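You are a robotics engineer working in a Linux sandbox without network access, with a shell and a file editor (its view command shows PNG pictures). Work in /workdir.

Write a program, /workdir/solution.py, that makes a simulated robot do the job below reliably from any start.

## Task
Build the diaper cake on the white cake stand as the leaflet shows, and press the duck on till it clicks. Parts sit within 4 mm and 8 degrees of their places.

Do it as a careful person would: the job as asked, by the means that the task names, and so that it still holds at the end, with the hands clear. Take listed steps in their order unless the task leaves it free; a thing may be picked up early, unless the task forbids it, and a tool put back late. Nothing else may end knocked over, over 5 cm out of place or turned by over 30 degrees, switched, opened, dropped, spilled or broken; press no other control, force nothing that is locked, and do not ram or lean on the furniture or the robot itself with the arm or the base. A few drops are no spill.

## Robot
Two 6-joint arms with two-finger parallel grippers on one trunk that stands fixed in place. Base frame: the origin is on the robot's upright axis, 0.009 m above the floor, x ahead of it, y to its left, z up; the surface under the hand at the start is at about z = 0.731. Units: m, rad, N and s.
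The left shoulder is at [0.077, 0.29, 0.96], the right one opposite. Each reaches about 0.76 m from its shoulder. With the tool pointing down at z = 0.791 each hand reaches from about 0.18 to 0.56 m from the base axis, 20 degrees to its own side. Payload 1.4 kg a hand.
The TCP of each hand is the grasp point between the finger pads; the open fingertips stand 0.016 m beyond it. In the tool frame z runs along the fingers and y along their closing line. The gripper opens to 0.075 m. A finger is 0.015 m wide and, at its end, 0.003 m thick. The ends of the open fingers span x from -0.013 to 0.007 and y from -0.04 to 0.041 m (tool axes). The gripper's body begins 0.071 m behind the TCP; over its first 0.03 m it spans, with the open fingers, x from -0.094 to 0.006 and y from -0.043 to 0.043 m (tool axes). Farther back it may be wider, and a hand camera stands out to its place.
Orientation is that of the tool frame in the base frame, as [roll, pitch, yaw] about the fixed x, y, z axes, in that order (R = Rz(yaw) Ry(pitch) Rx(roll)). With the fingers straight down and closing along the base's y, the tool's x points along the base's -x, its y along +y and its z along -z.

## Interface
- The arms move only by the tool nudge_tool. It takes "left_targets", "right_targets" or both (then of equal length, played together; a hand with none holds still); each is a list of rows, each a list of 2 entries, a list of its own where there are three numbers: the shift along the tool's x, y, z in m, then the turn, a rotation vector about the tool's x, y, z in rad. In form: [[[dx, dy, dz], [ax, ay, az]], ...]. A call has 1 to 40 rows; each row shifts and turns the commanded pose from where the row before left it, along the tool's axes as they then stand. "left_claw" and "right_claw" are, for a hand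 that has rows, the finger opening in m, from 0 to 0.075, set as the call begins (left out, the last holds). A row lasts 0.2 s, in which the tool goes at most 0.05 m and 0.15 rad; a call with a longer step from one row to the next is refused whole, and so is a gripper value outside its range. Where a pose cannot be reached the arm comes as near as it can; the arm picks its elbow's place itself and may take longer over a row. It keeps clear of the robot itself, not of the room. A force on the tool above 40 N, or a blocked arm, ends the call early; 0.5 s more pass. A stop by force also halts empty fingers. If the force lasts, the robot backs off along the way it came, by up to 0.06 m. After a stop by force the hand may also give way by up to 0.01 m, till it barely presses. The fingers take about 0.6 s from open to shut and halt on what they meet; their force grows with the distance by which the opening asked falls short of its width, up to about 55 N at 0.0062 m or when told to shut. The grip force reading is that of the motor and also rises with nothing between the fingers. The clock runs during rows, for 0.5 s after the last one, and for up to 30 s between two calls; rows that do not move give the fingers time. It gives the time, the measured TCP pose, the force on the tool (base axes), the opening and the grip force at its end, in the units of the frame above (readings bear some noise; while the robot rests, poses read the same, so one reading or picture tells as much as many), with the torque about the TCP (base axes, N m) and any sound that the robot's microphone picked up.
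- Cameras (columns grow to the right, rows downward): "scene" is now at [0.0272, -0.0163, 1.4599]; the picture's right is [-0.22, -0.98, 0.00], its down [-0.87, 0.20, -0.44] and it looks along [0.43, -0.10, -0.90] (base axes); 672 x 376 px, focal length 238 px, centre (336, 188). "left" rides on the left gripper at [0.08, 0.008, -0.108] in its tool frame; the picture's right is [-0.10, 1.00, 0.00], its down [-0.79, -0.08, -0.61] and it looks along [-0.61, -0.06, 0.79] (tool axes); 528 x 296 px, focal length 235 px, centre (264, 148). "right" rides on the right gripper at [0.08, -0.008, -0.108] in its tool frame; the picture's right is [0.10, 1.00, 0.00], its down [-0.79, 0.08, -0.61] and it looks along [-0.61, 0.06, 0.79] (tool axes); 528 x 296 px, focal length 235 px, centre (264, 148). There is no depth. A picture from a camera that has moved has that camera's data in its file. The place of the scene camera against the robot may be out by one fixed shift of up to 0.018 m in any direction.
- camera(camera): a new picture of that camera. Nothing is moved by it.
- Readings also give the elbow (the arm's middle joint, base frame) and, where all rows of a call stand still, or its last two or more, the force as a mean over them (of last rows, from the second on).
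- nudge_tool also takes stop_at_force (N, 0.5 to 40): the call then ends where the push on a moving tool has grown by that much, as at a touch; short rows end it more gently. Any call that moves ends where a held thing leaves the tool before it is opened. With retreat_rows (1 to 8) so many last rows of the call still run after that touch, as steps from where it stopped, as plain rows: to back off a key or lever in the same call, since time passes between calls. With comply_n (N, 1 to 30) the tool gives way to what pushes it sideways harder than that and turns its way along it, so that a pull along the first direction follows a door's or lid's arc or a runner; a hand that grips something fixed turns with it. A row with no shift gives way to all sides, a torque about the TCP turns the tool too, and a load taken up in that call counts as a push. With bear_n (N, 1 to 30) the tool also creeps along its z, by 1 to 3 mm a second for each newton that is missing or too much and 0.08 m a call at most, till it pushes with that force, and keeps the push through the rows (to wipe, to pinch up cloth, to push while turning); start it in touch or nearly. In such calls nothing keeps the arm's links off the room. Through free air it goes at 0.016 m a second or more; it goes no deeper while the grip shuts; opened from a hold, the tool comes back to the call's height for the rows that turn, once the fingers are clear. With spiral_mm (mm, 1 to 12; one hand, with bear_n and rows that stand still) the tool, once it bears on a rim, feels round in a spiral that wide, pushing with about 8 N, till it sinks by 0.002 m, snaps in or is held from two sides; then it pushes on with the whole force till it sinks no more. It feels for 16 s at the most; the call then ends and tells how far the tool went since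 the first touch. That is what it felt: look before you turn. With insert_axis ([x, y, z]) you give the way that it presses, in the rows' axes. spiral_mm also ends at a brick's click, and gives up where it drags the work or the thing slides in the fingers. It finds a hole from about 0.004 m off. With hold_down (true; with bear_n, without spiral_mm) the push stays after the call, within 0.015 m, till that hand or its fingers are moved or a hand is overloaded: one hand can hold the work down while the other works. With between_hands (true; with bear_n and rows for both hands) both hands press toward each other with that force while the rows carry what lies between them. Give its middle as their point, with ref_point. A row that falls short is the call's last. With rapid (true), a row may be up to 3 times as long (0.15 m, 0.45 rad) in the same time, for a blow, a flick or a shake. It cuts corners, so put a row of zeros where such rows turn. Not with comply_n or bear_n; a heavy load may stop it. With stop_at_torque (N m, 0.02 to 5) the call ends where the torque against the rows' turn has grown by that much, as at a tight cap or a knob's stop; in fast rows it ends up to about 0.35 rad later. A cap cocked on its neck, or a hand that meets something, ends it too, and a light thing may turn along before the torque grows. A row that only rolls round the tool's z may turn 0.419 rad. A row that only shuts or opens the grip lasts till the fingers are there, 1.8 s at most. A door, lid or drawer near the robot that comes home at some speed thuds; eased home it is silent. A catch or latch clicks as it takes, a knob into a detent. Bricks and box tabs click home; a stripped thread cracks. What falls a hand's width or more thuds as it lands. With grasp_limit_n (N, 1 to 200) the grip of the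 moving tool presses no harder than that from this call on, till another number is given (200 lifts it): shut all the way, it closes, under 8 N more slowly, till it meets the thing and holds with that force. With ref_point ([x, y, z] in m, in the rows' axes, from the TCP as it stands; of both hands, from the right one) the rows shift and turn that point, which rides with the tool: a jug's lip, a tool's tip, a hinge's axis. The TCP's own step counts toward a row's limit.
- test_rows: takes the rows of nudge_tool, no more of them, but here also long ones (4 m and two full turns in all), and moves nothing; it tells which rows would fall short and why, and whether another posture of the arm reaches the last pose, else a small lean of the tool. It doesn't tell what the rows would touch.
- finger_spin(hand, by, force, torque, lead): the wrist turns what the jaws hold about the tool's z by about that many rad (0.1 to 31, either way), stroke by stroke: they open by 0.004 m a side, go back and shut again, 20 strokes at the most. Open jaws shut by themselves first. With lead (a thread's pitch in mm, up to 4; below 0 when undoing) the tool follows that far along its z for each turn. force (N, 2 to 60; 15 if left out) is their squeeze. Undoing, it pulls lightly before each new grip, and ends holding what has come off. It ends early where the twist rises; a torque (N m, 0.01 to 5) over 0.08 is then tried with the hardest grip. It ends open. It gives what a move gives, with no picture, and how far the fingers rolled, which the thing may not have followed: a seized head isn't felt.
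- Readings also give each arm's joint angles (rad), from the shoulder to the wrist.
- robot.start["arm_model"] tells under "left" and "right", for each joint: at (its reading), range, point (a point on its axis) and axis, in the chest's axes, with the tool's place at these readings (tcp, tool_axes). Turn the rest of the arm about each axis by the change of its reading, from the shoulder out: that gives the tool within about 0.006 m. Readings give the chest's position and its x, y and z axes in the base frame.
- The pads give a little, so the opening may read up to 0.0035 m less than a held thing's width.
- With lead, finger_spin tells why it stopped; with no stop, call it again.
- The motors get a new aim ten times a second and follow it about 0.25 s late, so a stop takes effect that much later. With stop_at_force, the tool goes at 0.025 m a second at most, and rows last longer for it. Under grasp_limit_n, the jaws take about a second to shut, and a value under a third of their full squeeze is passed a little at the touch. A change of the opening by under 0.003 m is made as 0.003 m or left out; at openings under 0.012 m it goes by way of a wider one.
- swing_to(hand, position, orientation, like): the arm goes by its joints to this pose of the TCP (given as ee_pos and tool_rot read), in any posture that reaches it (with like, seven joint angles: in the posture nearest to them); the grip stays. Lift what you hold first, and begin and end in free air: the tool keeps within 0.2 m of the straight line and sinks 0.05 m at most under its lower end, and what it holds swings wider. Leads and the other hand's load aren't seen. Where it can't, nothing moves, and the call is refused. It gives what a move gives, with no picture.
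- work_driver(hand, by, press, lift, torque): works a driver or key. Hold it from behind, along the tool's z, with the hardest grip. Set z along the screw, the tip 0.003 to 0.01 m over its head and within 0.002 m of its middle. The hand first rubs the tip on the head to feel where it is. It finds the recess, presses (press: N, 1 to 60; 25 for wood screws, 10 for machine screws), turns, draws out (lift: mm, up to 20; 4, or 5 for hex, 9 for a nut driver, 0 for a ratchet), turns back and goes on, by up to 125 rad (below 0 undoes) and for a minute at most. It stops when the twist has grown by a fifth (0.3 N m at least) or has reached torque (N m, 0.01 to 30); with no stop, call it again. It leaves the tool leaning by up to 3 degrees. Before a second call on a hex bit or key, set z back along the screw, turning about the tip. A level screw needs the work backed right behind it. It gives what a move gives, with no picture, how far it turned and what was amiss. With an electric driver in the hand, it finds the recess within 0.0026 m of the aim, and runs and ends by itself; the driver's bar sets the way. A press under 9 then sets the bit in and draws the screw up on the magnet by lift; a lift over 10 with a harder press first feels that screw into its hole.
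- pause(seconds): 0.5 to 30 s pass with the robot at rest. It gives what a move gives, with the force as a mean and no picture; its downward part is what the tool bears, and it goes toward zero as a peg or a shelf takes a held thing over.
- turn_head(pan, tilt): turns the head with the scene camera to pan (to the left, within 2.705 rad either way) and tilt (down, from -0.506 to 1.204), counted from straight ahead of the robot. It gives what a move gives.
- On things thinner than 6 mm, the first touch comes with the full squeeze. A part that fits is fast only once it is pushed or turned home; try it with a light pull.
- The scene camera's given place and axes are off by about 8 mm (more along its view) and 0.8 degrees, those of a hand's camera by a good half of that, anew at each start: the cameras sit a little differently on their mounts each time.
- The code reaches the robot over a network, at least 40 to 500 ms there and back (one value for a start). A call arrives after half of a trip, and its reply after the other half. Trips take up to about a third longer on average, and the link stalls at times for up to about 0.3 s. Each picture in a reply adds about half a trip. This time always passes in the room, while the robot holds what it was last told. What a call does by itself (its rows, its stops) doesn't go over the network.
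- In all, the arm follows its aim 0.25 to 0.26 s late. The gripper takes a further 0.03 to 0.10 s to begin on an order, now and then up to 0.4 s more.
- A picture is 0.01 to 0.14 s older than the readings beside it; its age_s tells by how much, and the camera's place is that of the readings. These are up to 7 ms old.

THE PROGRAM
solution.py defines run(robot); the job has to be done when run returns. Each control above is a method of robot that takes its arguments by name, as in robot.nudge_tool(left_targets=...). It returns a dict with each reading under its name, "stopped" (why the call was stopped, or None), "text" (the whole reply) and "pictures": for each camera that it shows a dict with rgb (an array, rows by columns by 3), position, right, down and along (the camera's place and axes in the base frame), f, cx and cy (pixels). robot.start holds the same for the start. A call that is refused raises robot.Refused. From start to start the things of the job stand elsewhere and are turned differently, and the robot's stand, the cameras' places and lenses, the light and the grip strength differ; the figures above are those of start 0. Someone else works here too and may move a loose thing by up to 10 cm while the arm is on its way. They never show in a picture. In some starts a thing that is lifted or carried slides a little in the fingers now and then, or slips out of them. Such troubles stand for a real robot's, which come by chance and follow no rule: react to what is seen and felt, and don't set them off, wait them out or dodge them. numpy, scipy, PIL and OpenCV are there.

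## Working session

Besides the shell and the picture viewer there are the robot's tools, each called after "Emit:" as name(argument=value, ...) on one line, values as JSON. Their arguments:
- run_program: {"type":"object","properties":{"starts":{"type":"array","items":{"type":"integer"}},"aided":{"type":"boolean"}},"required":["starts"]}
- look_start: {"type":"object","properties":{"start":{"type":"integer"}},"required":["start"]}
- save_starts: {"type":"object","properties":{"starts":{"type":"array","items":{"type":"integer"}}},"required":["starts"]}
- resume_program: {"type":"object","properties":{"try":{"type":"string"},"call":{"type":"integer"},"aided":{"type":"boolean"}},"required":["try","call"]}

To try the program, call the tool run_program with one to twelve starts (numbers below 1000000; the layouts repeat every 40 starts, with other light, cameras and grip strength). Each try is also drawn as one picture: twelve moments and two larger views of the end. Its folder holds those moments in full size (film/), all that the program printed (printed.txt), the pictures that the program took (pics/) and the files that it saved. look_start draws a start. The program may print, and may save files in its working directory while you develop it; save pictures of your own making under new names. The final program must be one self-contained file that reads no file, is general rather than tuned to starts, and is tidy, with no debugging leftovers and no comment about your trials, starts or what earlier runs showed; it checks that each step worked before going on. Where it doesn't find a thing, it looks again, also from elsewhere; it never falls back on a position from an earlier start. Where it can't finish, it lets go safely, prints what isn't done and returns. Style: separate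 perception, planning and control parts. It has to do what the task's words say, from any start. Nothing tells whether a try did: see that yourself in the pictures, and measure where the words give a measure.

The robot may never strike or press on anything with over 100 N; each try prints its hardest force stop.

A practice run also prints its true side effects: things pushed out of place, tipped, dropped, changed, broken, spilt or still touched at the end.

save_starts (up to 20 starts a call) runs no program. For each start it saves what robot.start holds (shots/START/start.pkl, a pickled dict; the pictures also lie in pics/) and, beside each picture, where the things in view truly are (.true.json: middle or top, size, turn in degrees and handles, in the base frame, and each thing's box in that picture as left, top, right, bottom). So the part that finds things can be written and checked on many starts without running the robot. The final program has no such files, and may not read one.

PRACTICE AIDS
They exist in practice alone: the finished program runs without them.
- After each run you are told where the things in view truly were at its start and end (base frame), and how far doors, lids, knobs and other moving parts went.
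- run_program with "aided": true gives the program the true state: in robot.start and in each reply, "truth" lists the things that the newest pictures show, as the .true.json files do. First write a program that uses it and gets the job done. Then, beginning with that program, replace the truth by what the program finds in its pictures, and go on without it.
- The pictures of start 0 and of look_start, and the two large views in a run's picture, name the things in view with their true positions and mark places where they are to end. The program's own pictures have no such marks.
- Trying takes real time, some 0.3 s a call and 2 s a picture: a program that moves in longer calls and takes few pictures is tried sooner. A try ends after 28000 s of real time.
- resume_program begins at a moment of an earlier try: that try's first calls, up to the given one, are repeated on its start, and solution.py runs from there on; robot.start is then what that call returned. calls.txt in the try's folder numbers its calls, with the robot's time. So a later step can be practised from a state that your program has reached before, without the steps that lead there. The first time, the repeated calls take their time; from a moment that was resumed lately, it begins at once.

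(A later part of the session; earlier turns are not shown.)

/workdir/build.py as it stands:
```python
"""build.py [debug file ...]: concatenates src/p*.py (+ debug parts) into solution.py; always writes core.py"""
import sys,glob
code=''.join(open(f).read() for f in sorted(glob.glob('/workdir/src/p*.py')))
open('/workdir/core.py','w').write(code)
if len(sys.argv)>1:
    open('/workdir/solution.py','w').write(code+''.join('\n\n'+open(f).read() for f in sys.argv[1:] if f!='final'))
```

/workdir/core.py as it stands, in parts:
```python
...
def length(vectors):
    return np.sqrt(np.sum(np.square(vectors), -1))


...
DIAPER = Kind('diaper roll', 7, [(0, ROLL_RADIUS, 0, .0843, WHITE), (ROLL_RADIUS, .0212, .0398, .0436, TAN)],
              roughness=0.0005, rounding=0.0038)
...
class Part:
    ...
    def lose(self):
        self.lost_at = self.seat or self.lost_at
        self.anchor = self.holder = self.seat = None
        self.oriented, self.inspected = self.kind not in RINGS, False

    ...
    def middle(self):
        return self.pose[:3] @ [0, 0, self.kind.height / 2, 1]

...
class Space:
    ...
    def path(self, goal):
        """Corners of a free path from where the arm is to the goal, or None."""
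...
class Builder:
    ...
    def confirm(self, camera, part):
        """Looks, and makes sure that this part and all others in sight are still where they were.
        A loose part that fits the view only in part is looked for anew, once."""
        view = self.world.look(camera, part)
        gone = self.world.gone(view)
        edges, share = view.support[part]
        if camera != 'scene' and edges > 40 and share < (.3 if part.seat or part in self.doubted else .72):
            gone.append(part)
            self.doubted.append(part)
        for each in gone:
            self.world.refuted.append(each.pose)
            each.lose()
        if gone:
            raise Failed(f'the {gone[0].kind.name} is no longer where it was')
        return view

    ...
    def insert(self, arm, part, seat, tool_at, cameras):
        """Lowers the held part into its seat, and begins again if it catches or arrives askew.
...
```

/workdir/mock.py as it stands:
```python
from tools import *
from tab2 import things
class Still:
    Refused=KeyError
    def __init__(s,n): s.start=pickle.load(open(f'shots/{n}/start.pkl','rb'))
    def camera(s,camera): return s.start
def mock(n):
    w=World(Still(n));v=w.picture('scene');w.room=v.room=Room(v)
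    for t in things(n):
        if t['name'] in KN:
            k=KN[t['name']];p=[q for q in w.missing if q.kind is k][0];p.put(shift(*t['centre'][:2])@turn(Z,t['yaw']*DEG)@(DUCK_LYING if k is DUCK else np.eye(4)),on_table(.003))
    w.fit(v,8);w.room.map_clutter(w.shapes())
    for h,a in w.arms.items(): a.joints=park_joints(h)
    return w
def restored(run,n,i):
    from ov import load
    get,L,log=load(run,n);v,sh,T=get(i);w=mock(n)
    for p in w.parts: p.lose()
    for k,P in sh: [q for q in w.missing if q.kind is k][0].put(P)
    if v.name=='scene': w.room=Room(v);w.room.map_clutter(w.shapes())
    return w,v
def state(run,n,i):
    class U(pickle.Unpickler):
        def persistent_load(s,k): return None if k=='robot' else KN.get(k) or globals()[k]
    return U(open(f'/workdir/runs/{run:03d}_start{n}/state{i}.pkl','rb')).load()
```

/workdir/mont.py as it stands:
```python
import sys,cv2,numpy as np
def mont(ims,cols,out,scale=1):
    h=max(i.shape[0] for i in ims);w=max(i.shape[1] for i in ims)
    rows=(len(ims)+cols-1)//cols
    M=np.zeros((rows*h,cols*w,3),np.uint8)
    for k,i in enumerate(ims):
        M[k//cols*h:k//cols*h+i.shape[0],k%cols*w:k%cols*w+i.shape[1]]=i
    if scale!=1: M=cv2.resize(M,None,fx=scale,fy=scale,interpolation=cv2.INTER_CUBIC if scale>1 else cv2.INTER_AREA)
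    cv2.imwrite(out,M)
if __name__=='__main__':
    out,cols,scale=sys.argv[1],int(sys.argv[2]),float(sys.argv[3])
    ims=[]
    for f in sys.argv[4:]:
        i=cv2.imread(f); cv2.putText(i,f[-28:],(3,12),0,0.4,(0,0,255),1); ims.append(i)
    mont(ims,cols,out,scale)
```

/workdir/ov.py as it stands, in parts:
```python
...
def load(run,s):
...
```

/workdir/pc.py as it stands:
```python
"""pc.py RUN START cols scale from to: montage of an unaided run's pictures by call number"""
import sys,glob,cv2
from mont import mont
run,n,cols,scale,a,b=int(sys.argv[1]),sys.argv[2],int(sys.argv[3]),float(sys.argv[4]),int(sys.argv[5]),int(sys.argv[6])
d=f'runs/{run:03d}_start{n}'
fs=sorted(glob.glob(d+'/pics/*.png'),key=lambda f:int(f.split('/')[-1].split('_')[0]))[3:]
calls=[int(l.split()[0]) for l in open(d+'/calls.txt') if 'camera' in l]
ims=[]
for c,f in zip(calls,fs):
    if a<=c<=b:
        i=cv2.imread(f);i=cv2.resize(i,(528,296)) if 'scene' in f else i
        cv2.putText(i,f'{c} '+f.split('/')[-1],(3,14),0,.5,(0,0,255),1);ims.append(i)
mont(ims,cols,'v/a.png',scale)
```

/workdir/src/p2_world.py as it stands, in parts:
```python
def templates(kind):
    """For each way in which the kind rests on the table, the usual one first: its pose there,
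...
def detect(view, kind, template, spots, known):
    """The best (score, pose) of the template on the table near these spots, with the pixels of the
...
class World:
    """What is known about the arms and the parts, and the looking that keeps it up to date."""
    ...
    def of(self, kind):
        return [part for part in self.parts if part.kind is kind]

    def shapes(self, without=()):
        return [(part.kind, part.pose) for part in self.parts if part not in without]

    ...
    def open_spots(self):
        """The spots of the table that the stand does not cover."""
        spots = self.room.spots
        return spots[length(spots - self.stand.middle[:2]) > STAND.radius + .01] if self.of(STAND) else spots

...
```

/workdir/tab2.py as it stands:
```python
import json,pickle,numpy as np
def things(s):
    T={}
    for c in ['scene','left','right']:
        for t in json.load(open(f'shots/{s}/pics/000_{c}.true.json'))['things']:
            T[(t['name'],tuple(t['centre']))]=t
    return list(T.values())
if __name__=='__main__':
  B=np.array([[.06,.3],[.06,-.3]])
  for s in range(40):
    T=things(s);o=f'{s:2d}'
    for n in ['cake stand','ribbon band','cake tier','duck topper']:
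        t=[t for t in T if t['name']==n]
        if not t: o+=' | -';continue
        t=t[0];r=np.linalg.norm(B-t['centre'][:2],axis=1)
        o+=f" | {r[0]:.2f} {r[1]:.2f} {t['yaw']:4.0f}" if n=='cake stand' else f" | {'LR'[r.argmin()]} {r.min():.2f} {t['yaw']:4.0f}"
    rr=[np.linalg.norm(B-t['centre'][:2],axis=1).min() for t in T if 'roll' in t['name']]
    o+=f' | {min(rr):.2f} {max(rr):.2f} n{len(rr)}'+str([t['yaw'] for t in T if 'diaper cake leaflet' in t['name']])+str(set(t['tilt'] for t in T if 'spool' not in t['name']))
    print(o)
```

Emit:
run_program(starts=[1043,1046,1048,1049,1053,1054,1055,1056], aided=true)

```text
start 1043: the program ran to its end; ended at 1010 s after 471 calls; force stops 0; side effects: none; picture: runs/052_start1043/film.png
truly, at the start (base frame, m): cake stand middle [0.443, 0.014, 0.836], turned -77.0 degrees; ribbon band middle [0.469, 0.233, 0.754], turned 94.0 degrees; cake tier middle [0.574, -0.163, 0.753], turned -88.0 degrees; diaper roll middle [0.615, 0.086, 0.773], turned 37.0 degrees; diaper roll middle [0.288, 0.048, 0.773], turned 80.0 degrees; diaper roll middle [0.322, -0.083, 0.773], turned 107.0 degrees; diaper roll middle [0.295, 0.329, 0.773], turned -12.0 degrees; diaper roll middle [0.255, 0.219, 0.773], turned -97.0 degrees; diaper roll middle [0.382, 0.364, 0.773], turned -125.0 degrees; diaper roll middle [0.201, 0.338, 0.773], turned -162.0 degrees; terry roll middle [0.625, -0.317, 0.773], turned -175.0 degrees; terry roll middle [0.392, -0.285, 0.773], turned -165.0 degrees; terry roll middle [0.423, -0.457, 0.773], turned -68.0 degrees; terry roll middle [0.443, -0.355, 0.773], turned -132.0 degrees; duck topper middle [0.538, -0.335, 0.747], turned 60.0 degrees
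truly, at the end (base frame, m): cake stand middle [0.443, 0.014, 0.836], turned -77.0 degrees; ribbon band middle [0.445, 0.013, 0.77], turned 88.0 degrees; cake tier middle [0.574, -0.163, 0.753], turned -88.0 degrees; diaper roll middle [0.49, 0.035, 0.794], turned -35.0 degrees; diaper roll middle [0.41, -0.025, 0.794], turned 141.0 degrees; diaper roll middle [0.392, 0.016, 0.794], turned -65.0 degrees; diaper roll middle [0.456, 0.063, 0.794], turned -137.0 degrees; diaper roll middle [0.486, -0.009, 0.794], turned -98.0 degrees; diaper roll middle [0.454, -0.035, 0.794], turned 168.0 degrees; diaper roll middle [0.415, 0.053, 0.794], turned 61.0 degrees; terry roll middle [0.625, -0.317, 0.773], turned -175.0 degrees; terry roll middle [0.392, -0.285, 0.773], turned -165.0 degrees; terry roll middle [0.423, -0.457, 0.773], turned -68.0 degrees; terry roll middle [0.443, -0.355, 0.773], turned -132.0 degrees; duck topper middle [0.538, -0.335, 0.747], turned 60.0 degrees; wide purple spool middle [0.196, 0.638, 0.765], turned 13.0 degrees
Not done: cake tier: 1 of 1 not in place; terry roll: 4 of 4 not in place; duck topper: 1 of 1 not in place; the duck has not clicked

start 1046: the program ran to its end; ended at 3412 s after 1316 calls; force stops 0; side effects: none; picture: runs/052_start1046/film.png
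truly, at the start (base frame, m): cake stand middle [0.447, -0.168, 0.85], turned -96.0 degrees; ribbon band middle [0.575, 0.131, 0.768], turned -98.0 degrees; cake tier middle [0.607, -0.347, 0.767], turned 175.0 degrees; diaper roll middle [0.321, 0.0, 0.787], turned -155.0 degrees; diaper roll middle [0.517, 0.341, 0.787], turned 40.0 degrees; diaper roll middle [0.295, -0.131, 0.787], turned 55.0 degrees; diaper roll middle [0.463, 0.002, 0.787], turned 138.0 degrees; diaper roll middle [0.596, -0.014, 0.787], turned 1.0 degrees; diaper roll middle [0.328, 0.19, 0.787], turned 89.0 degrees; diaper roll middle [0.408, 0.263, 0.787], turned -121.0 degrees; terry roll middle [0.236, -0.226, 0.787], turned 85.0 degrees; terry roll middle [0.386, 0.074, 0.787], turned -139.0 degrees; terry roll middle [0.393, -0.332, 0.787], turned 167.0 degrees; terry roll middle [0.44, -0.499, 0.787], turned 10.0 degrees; duck topper middle [0.207, -0.49, 0.761], turned 17.0 degrees
truly, at the end (base frame, m): cake stand middle [0.447, -0.168, 0.85], turned -96.0 degrees; ribbon band middle [0.449, -0.168, 0.784], turned 70.0 degrees; cake tier middle [0.607, -0.347, 0.767], turned 175.0 degrees; diaper roll middle [0.399, -0.151, 0.808], turned -49.0 degrees; diaper roll middle [0.473, -0.126, 0.808], turned 88.0 degrees; diaper roll middle [0.371, 0.017, 0.79], turned 156.0 degrees; diaper roll middle [0.441, -0.217, 0.808], turned 116.0 degrees; diaper roll middle [0.405, -0.195, 0.808], turned 4.0 degrees; diaper roll middle [0.482, -0.205, 0.808], turned 106.0 degrees; diaper roll middle [0.495, -0.164, 0.808], turned -151.0 degrees; terry roll middle [0.236, -0.226, 0.787], turned 85.0 degrees; terry roll middle [0.386, 0.074, 0.787], turned -139.0 degrees; terry roll middle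 [0.393, -0.332, 0.787], turned 167.0 degrees; terry roll middle [0.44, -0.499, 0.787], turned 10.0 degrees; duck topper middle [0.207, -0.49, 0.761], turned 17.0 degrees; wide purple spool middle [0.442, 0.53, 0.779], turned -11.0 degrees
Setback: a diaper roll is not to be seen
Setback: a diaper roll is not to be seen
Setback: a diaper roll is not to be seen
Setback: a diaper roll is not to be seen
Setback: a diaper roll is not to be seen
Setback: a diaper roll is not to be seen
Setback: a diaper roll is not to be seen
Setback: a diaper roll is not to be seen
Setback: a diaper roll is not to be seen
Not done: diaper roll: 1 of 7 not in place; cake tier: 1 of 1 not in place; terry roll: 4 of 4 not in place; duck topper: 1 of 1 not in place; the duck has not clicked

start 1048: the program ran to its end; ended at 1034 s after 470 calls; force stops 0; side effects: none; picture: runs/052_start1048/film.png
truly, at the start (base frame, m): cake stand middle [0.541, -0.095, 0.85], turned -94.0 degrees; ribbon band middle [0.648, 0.274, 0.768], turned -8.0 degrees; cake tier middle [0.614, -0.328, 0.767], turned -141.0 degrees; diaper roll middle [0.431, 0.111, 0.788], turned 167.0 degrees; diaper roll middle [0.451, 0.234, 0.788], turned 154.0 degrees; diaper roll middle [0.347, 0.292, 0.788], turned 35.0 degrees; diaper roll middle [0.658, 0.079, 0.788], turned -52.0 degrees; diaper roll middle [0.317, 0.015, 0.788], turned 25.0 degrees; diaper roll middle [0.361, 0.12, 0.788], turned 48.0 degrees; diaper roll middle [0.502, 0.306, 0.788], turned -23.0 degrees; terry roll middle [0.436, -0.327, 0.788], turned 90.0 degrees; terry roll middle [0.248, -0.395, 0.788], turned -17.0 degrees; terry roll middle [0.325, -0.477, 0.788], turned -178.0 degrees; terry roll middle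 [0.36, -0.259, 0.788], turned 171.0 degrees; duck topper middle [0.497, -0.479, 0.762], turned 54.0 degrees; wide purple spool middle [0.509, 0.572, 0.78], turned -10.0 degrees
truly, at the end (base frame, m): cake stand middle [0.541, -0.095, 0.85], turned -94.0 degrees; ribbon band middle [0.543, -0.096, 0.784], turned 77.0 degrees; cake tier middle [0.614, -0.328, 0.767], turned -141.0 degrees; diaper roll middle [0.504, -0.127, 0.809], turned 65.0 degrees; diaper roll middle [0.562, -0.049, 0.809], turned 88.0 degrees; diaper roll middle [0.542, -0.145, 0.809], turned 0.0 degrees; diaper roll middle [0.59, -0.084, 0.809], turned -128.0 degrees; diaper roll middle [0.492, -0.086, 0.809], turned -24.0 degrees; diaper roll middle [0.58, -0.127, 0.809], turned 45.0 degrees; diaper roll middle [0.518, -0.051, 0.809], turned -24.0 degrees; terry roll middle [0.436, -0.327, 0.788], turned 90.0 degrees; terry roll middle [0.248, -0.395, 0.788], turned -17.0 degrees; terry roll middle [0.325, -0.477, 0.788], turned -178.0 degrees; terry roll middle [0.36, -0.259, 0.788], turned 171.0 degrees; duck topper middle [0.497, -0.479, 0.762], turned 54.0 degrees; wide purple spool middle [0.509, 0.572, 0.78], turned -10.0 degrees
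Not done: cake tier: 1 of 1 not in place; terry roll: 4 of 4 not in place; duck topper: 1 of 1 not in place; the duck has not clicked

start 1049: the program ran to its end; ended at 847 s after 465 calls; force stops 0; side effects: none; picture: runs/052_start1049/film.png
truly, at the start (base frame, m): cake stand middle [0.508, -0.153, 0.835], turned -12.0 degrees; ribbon band middle [0.652, 0.057, 0.753], turned -88.0 degrees; cake tier middle [0.586, -0.387, 0.752], turned -9.0 degrees; diaper roll middle [0.677, -0.268, 0.772], turned -156.0 degrees; diaper roll middle [0.584, 0.263, 0.772], turned -33.0 degrees; diaper roll middle [0.487, 0.301, 0.772], turned 23.0 degrees; diaper roll middle [0.368, -0.045, 0.772], turned -121.0 degrees; diaper roll middle [0.502, 0.154, 0.772], turned 154.0 degrees; diaper roll middle [0.432, 0.091, 0.772], turned -67.0 degrees; diaper roll middle [0.587, 0.354, 0.772], turned 14.0 degrees; terry roll middle [0.476, -0.371, 0.772], turned -96.0 degrees; terry roll middle [0.394, -0.306, 0.772], turned -72.0 degrees; terry roll middle [0.325, -0.399, 0.772], turned -43.0 degrees; terry roll middle [0.479, -0.001, 0.772], turned 171.0 degrees; duck topper middle [0.387, -0.502, 0.747], turned -148.0 degrees; wide purple spool middle [0.537, 0.519, 0.764], turned -9.0 degrees
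truly, at the end (base frame, m): cake stand middle [0.508, -0.152, 0.835], turned -12.0 degrees; ribbon band middle [0.508, -0.149, 0.769], turned 171.0 degrees; cake tier middle [0.586, -0.387, 0.752], turned -9.0 degrees; diaper roll middle [0.558, -0.147, 0.793], turned -82.0 degrees; diaper roll middle [0.536, -0.11, 0.793], turned -65.0 degrees; diaper roll middle [0.491, -0.105, 0.793], turned -94.0 degrees; diaper roll middle [0.544, -0.188, 0.793], turned -137.0 degrees; diaper roll middle [0.461, -0.137, 0.793], turned 75.0 degrees; diaper roll middle [0.466, -0.178, 0.793], turned 141.0 degrees; diaper roll middle [0.502, -0.2, 0.793], turned -19.0 degrees; terry roll middle [0.476, -0.371, 0.772], turned -96.0 degrees; terry roll middle [0.394, -0.306, 0.772], turned -72.0 degrees; terry roll middle [0.325, -0.399, 0.772], turned -43.0 degrees; terry roll middle [0.479, -0.001, 0.772], turned 171.0 degrees; duck topper middle [0.387, -0.502, 0.747], turned -148.0 degrees
Not done: cake tier: 1 of 1 not in place; terry roll: 4 of 4 not in place; duck topper: 1 of 1 not in place; the duck has not clicked

start 1053: the program ran to its end; ended at 1195 s after 734 calls; force stops 0; side effects: none; picture: runs/052_start1053/film.png
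truly, at the start (base frame, m): cake stand middle [0.426, -0.142, 0.849], turned -100.0 degrees; ribbon band middle [0.583, 0.121, 0.766], turned 142.0 degrees; cake tier middle [0.631, -0.292, 0.765], turned -162.0 degrees; diaper roll middle [0.342, 0.196, 0.786], turned -26.0 degrees; diaper roll middle [0.417, 0.108, 0.786], turned -73.0 degrees; diaper roll middle [0.538, 0.357, 0.786], turned -112.0 degrees; diaper roll middle [0.297, -0.016, 0.786], turned -26.0 degrees; diaper roll middle [0.444, 0.265, 0.786], turned 94.0 degrees; diaper roll middle [0.391, 0.359, 0.786], turned -163.0 degrees; diaper roll middle [0.42, 0.191, 0.786], turned 24.0 degrees; terry roll middle [0.611, -0.066, 0.786], turned 70.0 degrees; terry roll middle [0.315, -0.294, 0.786], turned 163.0 degrees; terry roll middle [0.269, -0.108, 0.786], turned -45.0 degrees; terry roll middle [0.3, -0.554, 0.786], turned 139.0 degrees; duck topper middle [0.441, -0.372, 0.76], turned -123.0 degrees; wide purple spool middle [0.512, 0.555, 0.778], turned -15.0 degrees
truly, at the end (base frame, m): cake stand middle [0.426, -0.142, 0.849], turned -100.0 degrees; ribbon band middle [0.428, -0.144, 0.782], turned 47.0 degrees; cake tier middle [0.426, -0.142, 0.871], turned 46.0 degrees; diaper roll middle [0.388, -0.109, 0.807], turned 150.0 degrees; diaper roll middle [0.429, -0.094, 0.807], turned 133.0 degrees; diaper roll middle [0.376, -0.149, 0.807], turned 131.0 degrees; diaper roll middle [0.4, -0.183, 0.807], turned -8.0 degrees; terry roll middle [0.395, -0.143, 0.896], turned 15.0 degrees; terry roll middle [0.428, -0.173, 0.896], turned -162.0 degrees; terry roll middle [0.425, -0.112, 0.896], turned -37.0 degrees; terry roll middle [0.457, -0.14, 0.896], turned -164.0 degrees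; duck topper middle [0.427, -0.141, 0.977], turned 48.0 degrees; wide purple spool middle [0.512, 0.555, 0.778], turned -15.0 degrees
Setback: the diaper roll is not between the fingers
Setback: the diaper roll is no longer where it was
Not done: the duck has not clicked

start 1054: the program ran to its end; ended at 787 s after 433 calls; force stops 0; side effects: none; picture: runs/052_start1054/film.png
truly, at the start (base frame, m): cake stand middle [0.473, 0.15, 0.838], turned -77.0 degrees; ribbon band middle [0.508, 0.467, 0.756], turned -72.0 degrees; cake tier middle [0.719, 0.056, 0.755], turned -46.0 degrees; diaper roll middle [0.501, 0.339, 0.775], turned -77.0 degrees; diaper roll middle [0.29, 0.405, 0.775], turned -151.0 degrees; diaper roll middle [0.299, 0.332, 0.775], turned 175.0 degrees; diaper roll middle [0.358, 0.272, 0.775], turned 132.0 degrees; diaper roll middle [0.397, 0.361, 0.775], turned 51.0 degrees; diaper roll middle [0.354, 0.452, 0.775], turned -109.0 degrees; diaper roll middle [0.237, 0.569, 0.775], turned -148.0 degrees; terry roll middle [0.334, 0.04, 0.775], turned -150.0 degrees; terry roll middle [0.658, -0.18, 0.775], turned 59.0 degrees; terry roll middle [0.622, -0.314, 0.775], turned -146.0 degrees; terry roll middle [0.533, 0.011, 0.775], turned -5.0 degrees; duck topper middle [0.47, -0.23, 0.749], turned 93.0 degrees
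truly, at the end (base frame, m): cake stand middle [0.473, 0.15, 0.838], turned -77.0 degrees; ribbon band middle [0.474, 0.152, 0.772], turned 151.0 degrees; cake tier middle [0.719, 0.056, 0.755], turned -46.0 degrees; diaper roll middle [0.449, 0.108, 0.796], turned -100.0 degrees; diaper roll middle [0.436, 0.182, 0.796], turned 129.0 degrees; diaper roll middle [0.513, 0.179, 0.796], turned -111.0 degrees; diaper roll middle [0.523, 0.136, 0.796], turned 147.0 degrees; diaper roll middle [0.492, 0.105, 0.796], turned -44.0 degrees; diaper roll middle [0.423, 0.142, 0.796], turned -98.0 degrees; diaper roll middle [0.477, 0.199, 0.796], turned 140.0 degrees; terry roll middle [0.333, 0.041, 0.775], turned -150.0 degrees; terry roll middle [0.658, -0.18, 0.775], turned 59.0 degrees; terry roll middle [0.622, -0.314, 0.775], turned -146.0 degrees; terry roll middle [0.533, 0.011, 0.775], turned -5.0 degrees; duck topper middle [0.47, -0.23, 0.749], turned 93.0 degrees; wide purple spool middle [0.236, 0.75, 0.767], turned 13.0 degrees
Not done: cake tier: 1 of 1 not in place; terry roll: 4 of 4 not in place; duck topper: 1 of 1 not in place; the duck has not clicked

start 1055: the program ran to its end; ended at 1402 s after 672 calls; force stops 0; side effects: none; picture: runs/052_start1055/film.png
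truly, at the start (base frame, m): cake stand middle [0.467, -0.096, 0.853], turned -171.0 degrees; ribbon band middle [0.548, 0.178, 0.771], turned -84.0 degrees; cake tier middle [0.482, -0.299, 0.77], turned -166.0 degrees; diaper roll middle [0.428, 0.105, 0.79], turned 106.0 degrees; diaper roll middle [0.336, 0.068, 0.79], turned -63.0 degrees; diaper roll middle [0.42, 0.177, 0.79], turned 23.0 degrees; diaper roll middle [0.663, 0.019, 0.79], turned -120.0 degrees; diaper roll middle [0.308, 0.136, 0.79], turned 114.0 degrees; diaper roll middle [0.325, 0.24, 0.79], turned 53.0 degrees; diaper roll middle [0.498, 0.305, 0.79], turned 49.0 degrees; terry roll middle [0.374, -0.339, 0.79], turned -88.0 degrees; terry roll middle [0.631, -0.107, 0.79], turned 42.0 degrees; terry roll middle [0.377, -0.431, 0.79], turned 74.0 degrees; terry roll middle [0.492, -0.476, 0.79], turned -95.0 degrees; duck topper middle [0.592, -0.462, 0.764], turned 116.0 degrees
truly, at the end (base frame, m): cake stand middle [0.447, -0.108, 0.853], turned -170.0 degrees; ribbon band middle [0.447, -0.106, 0.787], turned 158.0 degrees; cake tier middle [0.482, -0.299, 0.77], turned -166.0 degrees; diaper roll middle [0.471, -0.15, 0.811], turned 143.0 degrees; diaper roll middle [0.484, -0.074, 0.811], turned 131.0 degrees; diaper roll middle [0.589, -0.132, 0.769], turned 52.0 degrees; diaper roll middle [0.497, -0.116, 0.811], turned 164.0 degrees; diaper roll middle [0.429, -0.155, 0.811], turned 82.0 degrees; diaper roll middle [0.4, -0.122, 0.811], turned -33.0 degrees; diaper roll middle [0.407, -0.078, 0.811], turned -67.0 degrees; terry roll middle [0.374, -0.339, 0.79], turned -88.0 degrees; terry roll middle [0.503, -0.403, 0.79], turned 37.0 degrees; terry roll middle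 [0.377, -0.431, 0.79], turned 74.0 degrees; terry roll middle [0.492, -0.476, 0.79], turned -95.0 degrees; duck topper middle [0.592, -0.462, 0.764], turned 116.0 degrees; wide purple spool middle [0.339, 0.586, 0.782], turned 6.0 degrees
Setback: the diaper roll is no longer where it was
Setback: matmul: Input operand 1 does not have enough dimensions (has 0, gufunc core with signature (n?,k),(k,m?)->(n?,m?) requires 1)
Setback: matmul: Input operand 1 does not have enough dimensions (has 0, gufunc core with signature (n?,k),(k,m?)->(n?,m?) requires 1)
Setback: the diaper roll is no longer where it was
Setback: no hand can bring the diaper roll to its place
Setback: no hand can bring the diaper roll to its place
Setback: no hand can bring the diaper roll to its place
Setback: no hand can bring the diaper roll to its place
Setback: no hand can bring the diaper roll to its place
Not done: diaper roll: 1 of 7 not in place; cake tier: 1 of 1 not in place; terry roll: 4 of 4 not in place; duck topper: 1 of 1 not in place; the duck has not clicked

start 1056: the program ran to its end; ended at 1189 s after 602 calls; force stops 0; side effects: none; picture: runs/052_start1056/film.png
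truly, at the start (base frame, m): cake stand middle [0.419, -0.07, 0.839], turned -103.0 degrees; ribbon band middle [0.512, 0.137, 0.757], turned 162.0 degrees; cake tier middle [0.449, -0.287, 0.756], turned 18.0 degrees; diaper roll middle [0.199, -0.139, 0.776], turned 18.0 degrees; diaper roll middle [0.34, 0.268, 0.776], turned 159.0 degrees; diaper roll middle [0.247, -0.065, 0.776], turned 114.0 degrees; diaper roll middle [0.251, 0.123, 0.776], turned 167.0 degrees; diaper roll middle [0.388, 0.34, 0.776], turned 94.0 degrees; diaper roll middle [0.456, 0.3, 0.776], turned -66.0 degrees; diaper roll middle [0.539, 0.359, 0.776], turned 41.0 degrees; terry roll middle [0.342, 0.098, 0.776], turned -36.0 degrees; terry roll middle [0.236, -0.264, 0.776], turned -106.0 degrees; terry roll middle [0.2, -0.423, 0.776], turned -61.0 degrees; terry roll middle [0.203, -0.337, 0.776], turned -72.0 degrees; duck topper middle [0.282, -0.46, 0.751], turned -45.0 degrees
truly, at the end (base frame, m): cake stand middle [0.419, -0.07, 0.839], turned -103.0 degrees; ribbon band middle [0.421, -0.069, 0.773], turned 128.0 degrees; cake tier middle [0.449, -0.287, 0.756], turned 18.0 degrees; diaper roll middle [0.372, -0.055, 0.798], turned -127.0 degrees; diaper roll middle [0.4, -0.024, 0.797], turned 97.0 degrees; diaper roll middle [0.467, -0.058, 0.797], turned 112.0 degrees; diaper roll middle [0.456, -0.105, 0.797], turned 21.0 degrees; diaper roll middle [0.441, -0.024, 0.797], turned -28.0 degrees; diaper roll middle [0.377, -0.1, 0.798], turned -42.0 degrees; diaper roll middle [0.414, -0.119, 0.798], turned 1.0 degrees; terry roll middle [0.342, 0.098, 0.776], turned -36.0 degrees; terry roll middle [0.236, -0.264, 0.776], turned -106.0 degrees; terry roll middle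 [0.2, -0.423, 0.776], turned -61.0 degrees; terry roll middle [0.203, -0.337, 0.776], turned -72.0 degrees; duck topper middle [0.282, -0.46, 0.751], turned -45.0 degrees; wide purple spool middle [0.427, 0.638, 0.769], turned 172.0 degrees
Setback: the diaper roll is not between the fingers
Setback: the diaper roll is not between the fingers
Setback: the diaper roll is not between the fingers
Setback: the diaper roll is no longer where it was
Setback: matmul: Input operand 1 does not have enough dimensions (has 0, gufunc core with signature (n?,k),(k,m?)->(n?,m?) requires 1)
Setback: the diaper roll is no longer where it was
Not done: cake tier: 1 of 1 not in place; terry roll: 4 of 4 not in place; duck topper: 1 of 1 not in place; the duck has not clicked
```

```bash
cd /workdir && grep -B14 -m1 "matmul" runs/052_start1055/trace.txt | cut -c1-160 | tail -12;  for s in 1055 1056 1053; do echo == $s; grep -E "GONE|FAILED|SCATTERED|PICK" runs/052_start$s/trace.txt | cut -c1-150 | head -34; done; echo; grep -E "GONE|FAILED|SCATTERED" runs/052_start1046/trace.txt | head -4
```

```text
    self.confirm(camera, part)
    ~~~~~~~~~~~~^^^^^^^^^^^^^^
  File "solution.py", line 2112, in confirm
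    self.world.refuted.append(each.pose)
                              ^^^^^^^^^
  File "solution.py", line 436, in pose
    return self.local if self.holder is None else self.holder.tool @ self.local
           ^^^^^^^^^^
  File "solution.py", line 432, in local
    return displaced(self.pivot, self.belief.mean[self.slot]) @ inverse(self.pivot) @ self.anchor
           ~~~~~~~~~~~~~~~~~~~~~~~~~~~~~~~~~~~~~~~~~~~~~~~~~~~~~~~~~~~~~~~~~~~~~~~~~^~~~~~~~~~~~~
ValueError: matmul: Input operand 1 does not have enough dimensions (has 0, gufunc core with signature (n?,k),(k,m?)->(n?,m?) requires 1)
== 1055
23 PICK left diaper roll [493. 313.  42.] pitch 30 q [ 0.   0.5  1.9  0.2 -0.  -0.1] t=35 cpu=3
43 PICK right diaper roll [328.  74.  42.] pitch 30 q [ 1.   0.5  1.8  0.2 -0.  -0.1] t=65 cpu=5
61 PICK left diaper roll [411. 185.  42.] pitch 30 q [-0.3  0.3  2.2  0.1  0.   0. ] t=94 cpu=7
76 SCATTERED [([0.47, 0.39, 0.02], np.float64(0.0)), ([0.42, 0.31, 0.02], np.float64(0.0))] 0
78 PICK left ribbon band [541. 186.  23.] pitch 42 q [-0.5  0.9  1.3  0.3 -0.5 -0.8] t=299 cpu=68
122   GONE [('diaper roll', [0.63, -0.01, 0.04], [0.73, 6582.85, 0.35, 0.64])]
122 FAILED the diaper roll is no longer where it was
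131 PICK right diaper roll [420. 113.  42.] pitch 45 q [ 0.9  0.7  1.7 -0.1  0.  -0. ] t=401 cpu=76
169 PICK left diaper roll [656.  28.  42.] pitch 67 q [-0.4  1.   1.5 -0.5  0.  -0. ] t=461 cpu=80
207 PICK right diaper roll [299. 144.  42.] pitch 45 q [ 1.1  0.6  1.9 -0.2  0.  -0. ] t=515 cpu=85
242 PICK left diaper roll [421. 312.  21.] pitch 33 q [-0.4  1.   1.5  1.  -0.5  0.9] t=567 cpu=88
280 PICK right diaper roll [316. 248.  42.] pitch 45 q [1.1 0.9 1.3 0.1 0.1 0. ] t=622 cpu=92
320 PICK left diaper roll [ 410. -101.   63.] pitch 45 q [-1.   0.6  1.6  0.1 -0.3 -0.4] t=680 cpu=93
369 PICK left diaper roll [ 410. -103.   63.] pitch 45 q [-1.   0.6  1.6  0.1 -0.4 -0.4] t=747 cpu=95
405 PICK left diaper roll [471. 393.  21.] pitch 33 q [ 0.6  0.7  1.9  0.4  0.6 -1.7] t=797 cpu=97
461 PICK left diaper roll [498. -54.  63.] pitch 57 q [-0.5  0.8  1.6 -0.1  0.7  0.5] t=884 cpu=99
512 PICK left diaper roll [618. -16.  42.] pitch 57 q [-0.5  0.9  1.3 -0.2  0.  -0. ] t=956 cpu=104
515   GONE [('diaper roll', [0.62, -0.02, 0.04], [0.28, 12147.98, 0.02, 0.98])]
515 FAILED Traceback (most recent call last):
528 PICK left diaper roll [616. -35.  42.] pitch 57 q [-0.5  1.   1.2 -0.1  0.2  0.1] t=1001 cpu=109
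531   GONE [('diaper roll', [0.62, -0.03, 0.04], [0.37, 11014.28, 0.05, 0.8])]
531 FAILED Traceback (most recent call last):
543 PICK left diaper roll [614. -60.  42.] pitch 57 q [-0.5  1.1  1.1 -0.   0.4  0.2] t=1046 cpu=115
546 FAILED the diaper roll is no longer where it was
598   GONE [('terry roll', [0.61, -0.13, 0.04], [0.9, 249.45, 0.19, 0.45])]
601 PICK right terry roll [ 600. -164.   42.] pitch 30 q [ 0.2  0.9  1.2  0.5  0.  -0. ] t=1171 cpu=139
666 FAILED no hand can bring the diaper roll to its place
668 FAILED no hand can bring the diaper roll to its place
669 FAILED no hand can bring the diaper roll to its place
670 FAILED no hand can bring the diaper roll to its place
671 FAILED no hand can bring the diaper roll to its place
== 1056
63 PICK left diaper roll [530. 370.  42.] pitch 30 q [0.1 0.6 1.8 0.2 0.  0. ] t=112 cpu=16
79 PICK right diaper roll [244. 126.  42.] pitch 30 q [ 1.1  0.6  1.8  0.3 -0.  -0.1] t=136 cpu=17
98 PICK left diaper roll [446. 308.  42.] pitch 30 q [ 0.   0.3  2.2 -0.   0.   0.1] t=174 cpu=20
116 SCATTERED [([0.58, -0.33, 0.02], np.float64(0.0))] 0
128 PICK left ribbon band [506. 145.  23.] pitch 15 q [-0.5  0.7  1.8  0.5  0.2  0.9] t=368 cpu=92
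154 PICK left ribbon band [480. 192.  23.] pitch 30 q [-0.4  0.9  1.3  0.6 -0.5 -1.2] t=413 cpu=93
198 PICK left diaper roll [427. 810.  42.] pitch 67 q [ 1.1  1.   1.5 -0.5  0.6  0.3] t=479 cpu=100
210 FAILED the diaper roll is not between the fingers
212 PICK left diaper roll [427. 810.  42.] pitch 57 q [ 0.9  0.9  1.5 -0.3 -0.  -0. ] t=501 cpu=105
225 FAILED the diaper roll is not between the fingers
227 PICK left diaper roll [245. -64.  42.] pitch 57 q [-0.9  0.4  2.4 -0.6  0.6  0.4] t=522 cpu=110
263 PICK left diaper roll [427. 809.  42.] pitch 45 q [1.  1.  1.2 0.1 0.1 0.1] t=573 cpu=116
279 FAILED the diaper roll is not between the fingers
281 PICK left diaper roll [377. 345.  42.] pitch 45 q [-0.1  0.1  2.6 -0.2 -0.6 -0.7] t=604 cpu=121
316 PICK right diaper roll [331. 272.  42.] pitch 57 q [ 1.1  1.   1.4 -0.2  0.   0. ] t=655 cpu=125
352 PICK right diaper roll [ 314. -305.   42.] pitch 45 q [0.3 0.1 2.6 0.3 0.8 1.3] t=707 cpu=130
356 FAILED the diaper roll is no longer where it was
358 PICK right diaper roll [ 314. -304.   42.] pitch 45 q [0.3 0.  2.7 0.1 0.7 1. ] t=720 cpu=133
361   GONE [('diaper roll', [0.31, -0.31, 0.04], [0.6, 9169.36, 0.43, 0.57])]
361 FAILED Traceback (most recent call last):
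365 PICK left diaper roll [ 199. -139.   42.] pitch 0 q [-1.2  0.9  1.2  1.   0.  -1.2] t=735 cpu=138
403 PICK right diaper roll [ 316. -311.   21.] pitch 25 q [-0.3  0.8  1.7  0.9 -0.3  0.3] t=794 cpu=141
441 PICK right diaper roll [376. -95.  63.] pitch 45 q [ 0.4  0.3  2.2  0.2 -0.6 -0.8] t=850 cpu=143
476 PICK left diaper roll [428. 809.  42.] pitch 57 q [1.1 1.  1.1 0.1 0.7 0.5] t=895 cpu=145
480 FAILED the diaper roll is no longer where it was
487 PICK left diaper roll [503. 403.  21.] pitch 33 q [ 0.6  1.1  1.3  0.8  0.6 -1.3] t=918 cpu=149
527 PICK right diaper roll [ 581. -336.   21.] pitch 25 q [-0.1  0.9  1.5  0.4 -0.  -0. ] t=977 cpu=152
551 PICK right diaper roll [ 582. -336.   42.] pitch 57 q [-0.1  0.6  2.  -0.4 -0.1 -0. ] t=1013 cpu=154
== 1053
23 PICK left diaper roll [539. 365.  42.] pitch 30 q [ 0.1  0.6  1.7  0.3 -0.   0. ] t=29 cpu=3
41 PICK left diaper roll [419. 111.  42.] pitch 30 q [-0.5  0.4  2.1  0.1  0.   0.1] t=56 cpu=5
56 PICK right diaper roll [356.  81.  42.] pitch 30 q [0.9 0.6 1.7 0.3 0.  0. ] t=76 cpu=6
67 FAILED the diaper roll is not between the fingers
69   GONE [('diaper roll', [0.32, 0.03, 0.04], [1.0, 314.82, 0.15, 0.85])]
74 PICK left ribbon band [583. 124.  23.] pitch 52 q [-0.6  0.9  1.5 -0.1 -0.4 -0.3] t=246 cpu=69
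125 PICK right diaper roll [300. -13.  42.] pitch 0 q [ 0.9  0.7  1.6  0.9  0.  -0.1] t=339 cpu=76
128   GONE [('diaper roll', [0.33, 0.07, 0.04], [0.99, 2602.55, 0.51, 0.47])]
128 FAILED the diaper roll is no longer where it was
132 PICK right diaper roll [300. -13.  42.] pitch 0 q [ 0.9  0.7  1.6  0.9  0.  -0.1] t=362 cpu=83
169 PICK right diaper roll [343. 199.  42.] pitch 45 q [1.1 0.8 1.5 0.1 0.2 0.2] t=419 cpu=88
207 PICK right diaper roll [421. 195.  42.] pitch 45 q [1.  0.9 1.2 0.2 0.1 0.1] t=471 cpu=92
247 PICK left diaper roll [445. 269.  42.] pitch 57 q [-0.3  0.3  2.6 -0.7 -0.5 -0.3] t=523 cpu=96
283 PICK left diaper roll [391. 363.  42.] pitch 45 q [ 0.   0.1  2.6 -0.2 -0.4 -0.5] t=576 cpu=99
320 PICK left diaper roll [356.  83.  21.] pitch 23 q [-0.4  1.1  1.2  1.2  0.3 -0.6] t=632 cpu=102
357 PICK left diaper roll [ 470. -109.   63.] pitch 57 q [-0.6  0.8  1.5  0.   0.7  0.6] t=686 cpu=103
397 PICK left diaper roll [588. 339.  21.] pitch 25 q [ 0.3  1.2  1.   0.9  0.4 -1.3] t=736 cpu=106
423 PICK left diaper roll [590. 338.  42.] pitch 57 q [ 0.   0.6  2.  -0.5 -0.1 -0. ] t=771 cpu=107
472 PICK right cake tier [ 638. -289.   22.] pitch 42 q [-0.1  1.   1.2  0.2 -0.3 -0.3] t=836 cpu=110
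505 PICK right cake tier [ 601. -460.   22.] pitch 30 q [-0.3  1.   1.3  0.6 -0.4 -0.9] t=879 cpu=112
544 PICK right terry roll [ 307. -554.   42.] pitch 30 q [-0.8  0.2  2.3  0.1  0.  -0. ] t=944 cpu=115
578 PICK left terry roll [ 273. -107.   42.] pitch 45 q [-1.1  0.4  2.1 -0.2  0.1  0.1] t=988 cpu=118
619 PICK right terry roll [ 320. -292.   42.] pitch 30 q [-0.1 -0.1  2.6  0.1 -0.2 -0.5] t=1038 cpu=120
653 PICK right terry roll [615. -62.  42.] pitch 45 q [ 0.3  1.   1.1  0.4 -0.4 -0.5] t=1078 cpu=122
693 PICK right duck topper [ 447. -369.   17.] pitch 46 q [-0.   0.5  2.4 -0.4  0.5  0.4] t=1127 cpu=123

120 SCATTERED [([0.49, 0.21, 0.02], np.float64(0.0)), ([0.71, -0.59, 0.02], np.float64(0.0))] 1
674 FAILED a diaper roll is not to be seen
754 FAILED a diaper roll is not to be seen
834 FAILED a diaper roll is not to be seen
```

```bash
cd /workdir && cat > /tmp/t.py <<'E'
import sys; sys.path.insert(0,'/workdir')
from ov import *
get,L,log=load(52,1056);last=None
for i in sorted(L):
    if i>125: break
    d=[p[:2,3].round(2).tolist() for n,p in L[i][3] if n=='diaper roll']
    if len(d)!=last: print(i,L[i][0],len(L[i][3]),d)
    last=len(d)
E
python /tmp/t.py; python pc.py 52 1056 5 0.6 9 62
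```

```text
11 scene 13 [[0.25, 0.13], [0.25, -0.06], [0.34, 0.28], [0.39, 0.35], [0.46, 0.31], [0.54, 0.37]]
79 scene 15 [[0.24, 0.13], [0.24, -0.06], [0.33, 0.27], [0.38, 0.35], [0.45, 0.31], [0.2, -0.14], [0.43, 0.81]]
96 scene 14 [[0.24, -0.06], [0.33, 0.27], [0.38, 0.35], [0.45, 0.31], [0.2, -0.14], [0.43, 0.81]]
98 right 15 [[0.54, -0.33], [0.24, -0.06], [0.33, 0.27], [0.38, 0.35], [0.45, 0.31], [0.2, -0.14], [0.43, 0.81]]
```

View /workdir/v/a.png

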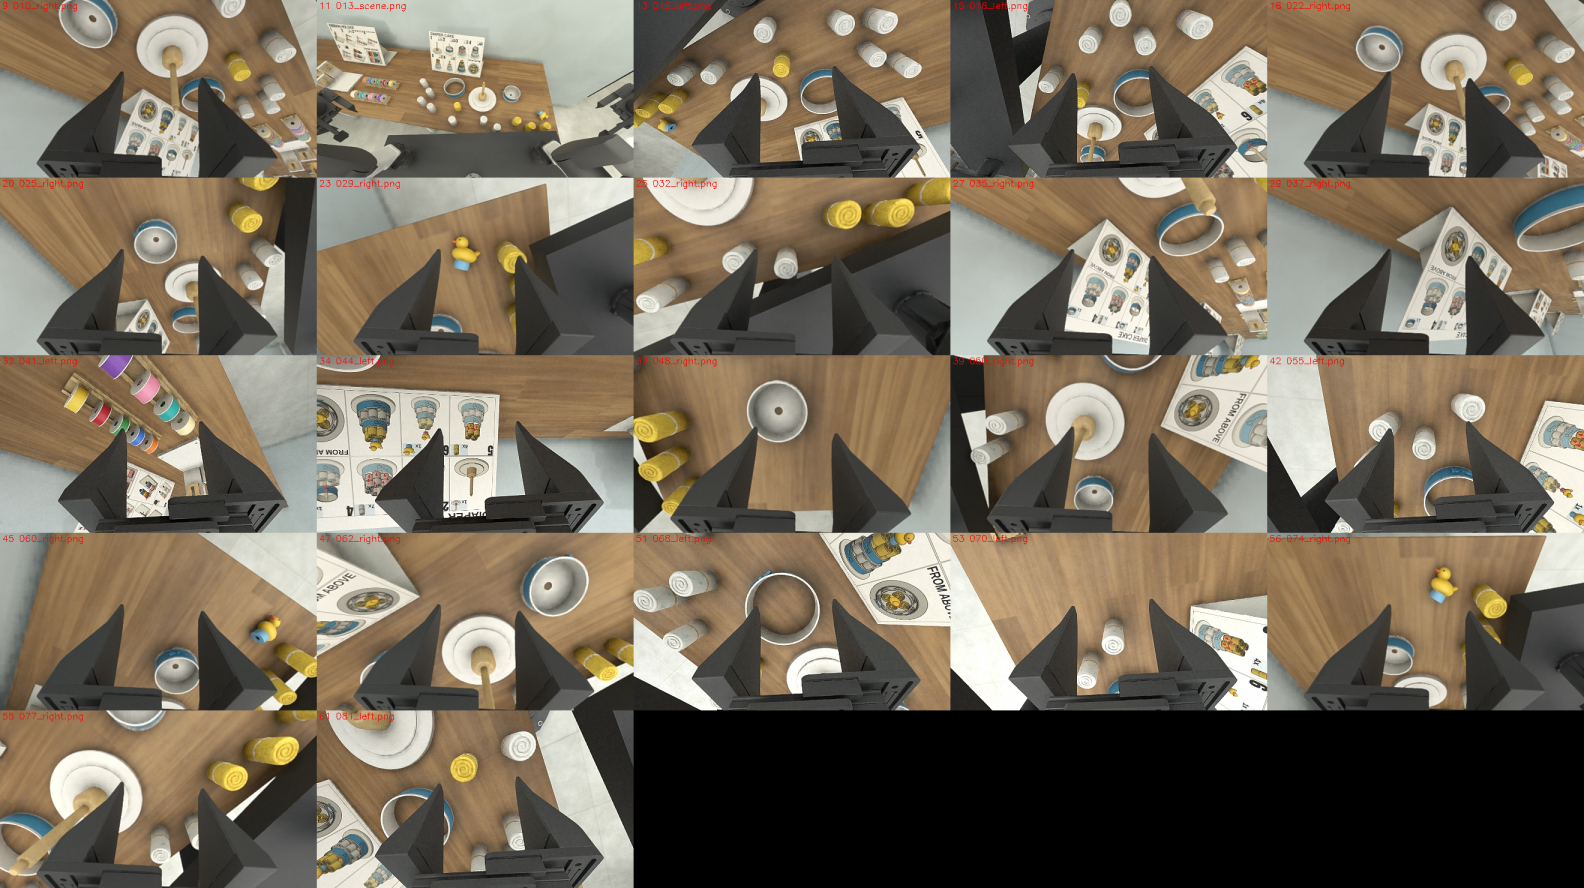

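```bash
cd /workdir && cat > /tmp/e.py <<'E'
import sys; sys.path.insert(0,'/workdir'); from ed import *
sub('p5', """        for each in gone:
            self.world.refuted.append(each.pose)
            each.lose()
""", """        self.world.refuted += [each.pose for each in gone]
        for each in gone:
            each.lose()
""")
E
python /tmp/e.py; python build.py >/dev/null; ls shots | wc -l; cat > t_ph.py <<'E'
from mock import *
import os
from multiprocessing import Pool
def f(n):
    w=World(Still(n))
    for h,a in w.arms.items(): pass
    w=mock(n);v=w.room.view;w.room.bare=w.room.table
    sc,pose=detect(v,DIAPER,templates(DIAPER)[0],w.open_spots(),w.shapes())
    far=max(length(p.middle-w.stand.middle) for p in w.of(DIAPER))
    return n,round(sc,2),pose[:2,3].round(2).tolist(),round(length(pose[:2,3]-w.stand.middle[:2]),2),round(far,2),len(w.of(DIAPER))
if __name__=='__main__':
    R=Pool(8).map(f,sorted(map(int,os.listdir('shots'))))
    for r in sorted(R,key=lambda r:-r[1])[:14]: print(*r)
    print(sorted(float(r[4]) for r in R)[-12:])
E
python t_ph.py; nproc; ls runs/052_start1056/*.pkl runs/052_start1046/*.pkl runs/052_start1055/*.pkl
```

```text
53
25 0.66 [0.75, 0.23] 0.2 0.39 7
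33 0.64 [0.3, -0.61] 0.59 0.46 7
8 0.58 [0.74, -0.16] 0.21 0.44 7
88 0.58 [0.74, -0.16] 0.21 0.44 7
23 0.55 [0.37, 0.63] 0.69 0.43 7
26 0.52 [0.75, 0.06] 0.24 0.49 7
95 0.52 [0.75, 0.1] 0.34 0.41 7
98 0.52 [0.29, -0.62] 0.57 0.46 7
28 0.51 [0.75, 0.1] 0.21 0.45 6
105 0.51 [0.75, 0.23] 0.2 0.39 7
17 0.5 [0.65, 0.25] 0.28 0.47 7
32 0.5 [0.7, 0.05] 0.27 0.55 6
0 0.49 [0.66, -0.06] 0.25 0.47 7
4 0.49 [0.79, -0.06] 0.23 0.51 7
[0.51, 0.51, 0.51, 0.51, 0.51, 0.52, 0.52, 0.52, 0.52, 0.52, 0.54, 0.55]
2
runs/052_start1046/log.pkl
runs/052_start1046/state674.pkl
runs/052_start1046/state754.pkl
runs/052_start1046/state834.pkl
runs/052_start1046/state914.pkl
runs/052_start1055/log.pkl
runs/052_start1055/state122.pkl
runs/052_start1055/state546.pkl
runs/052_start1055/state666.pkl
runs/052_start1055/state668.pkl
runs/052_start1056/log.pkl
runs/052_start1056/state210.pkl
runs/052_start1056/state225.pkl
runs/052_start1056/state279.pkl
runs/052_start1056/state356.pkl
```

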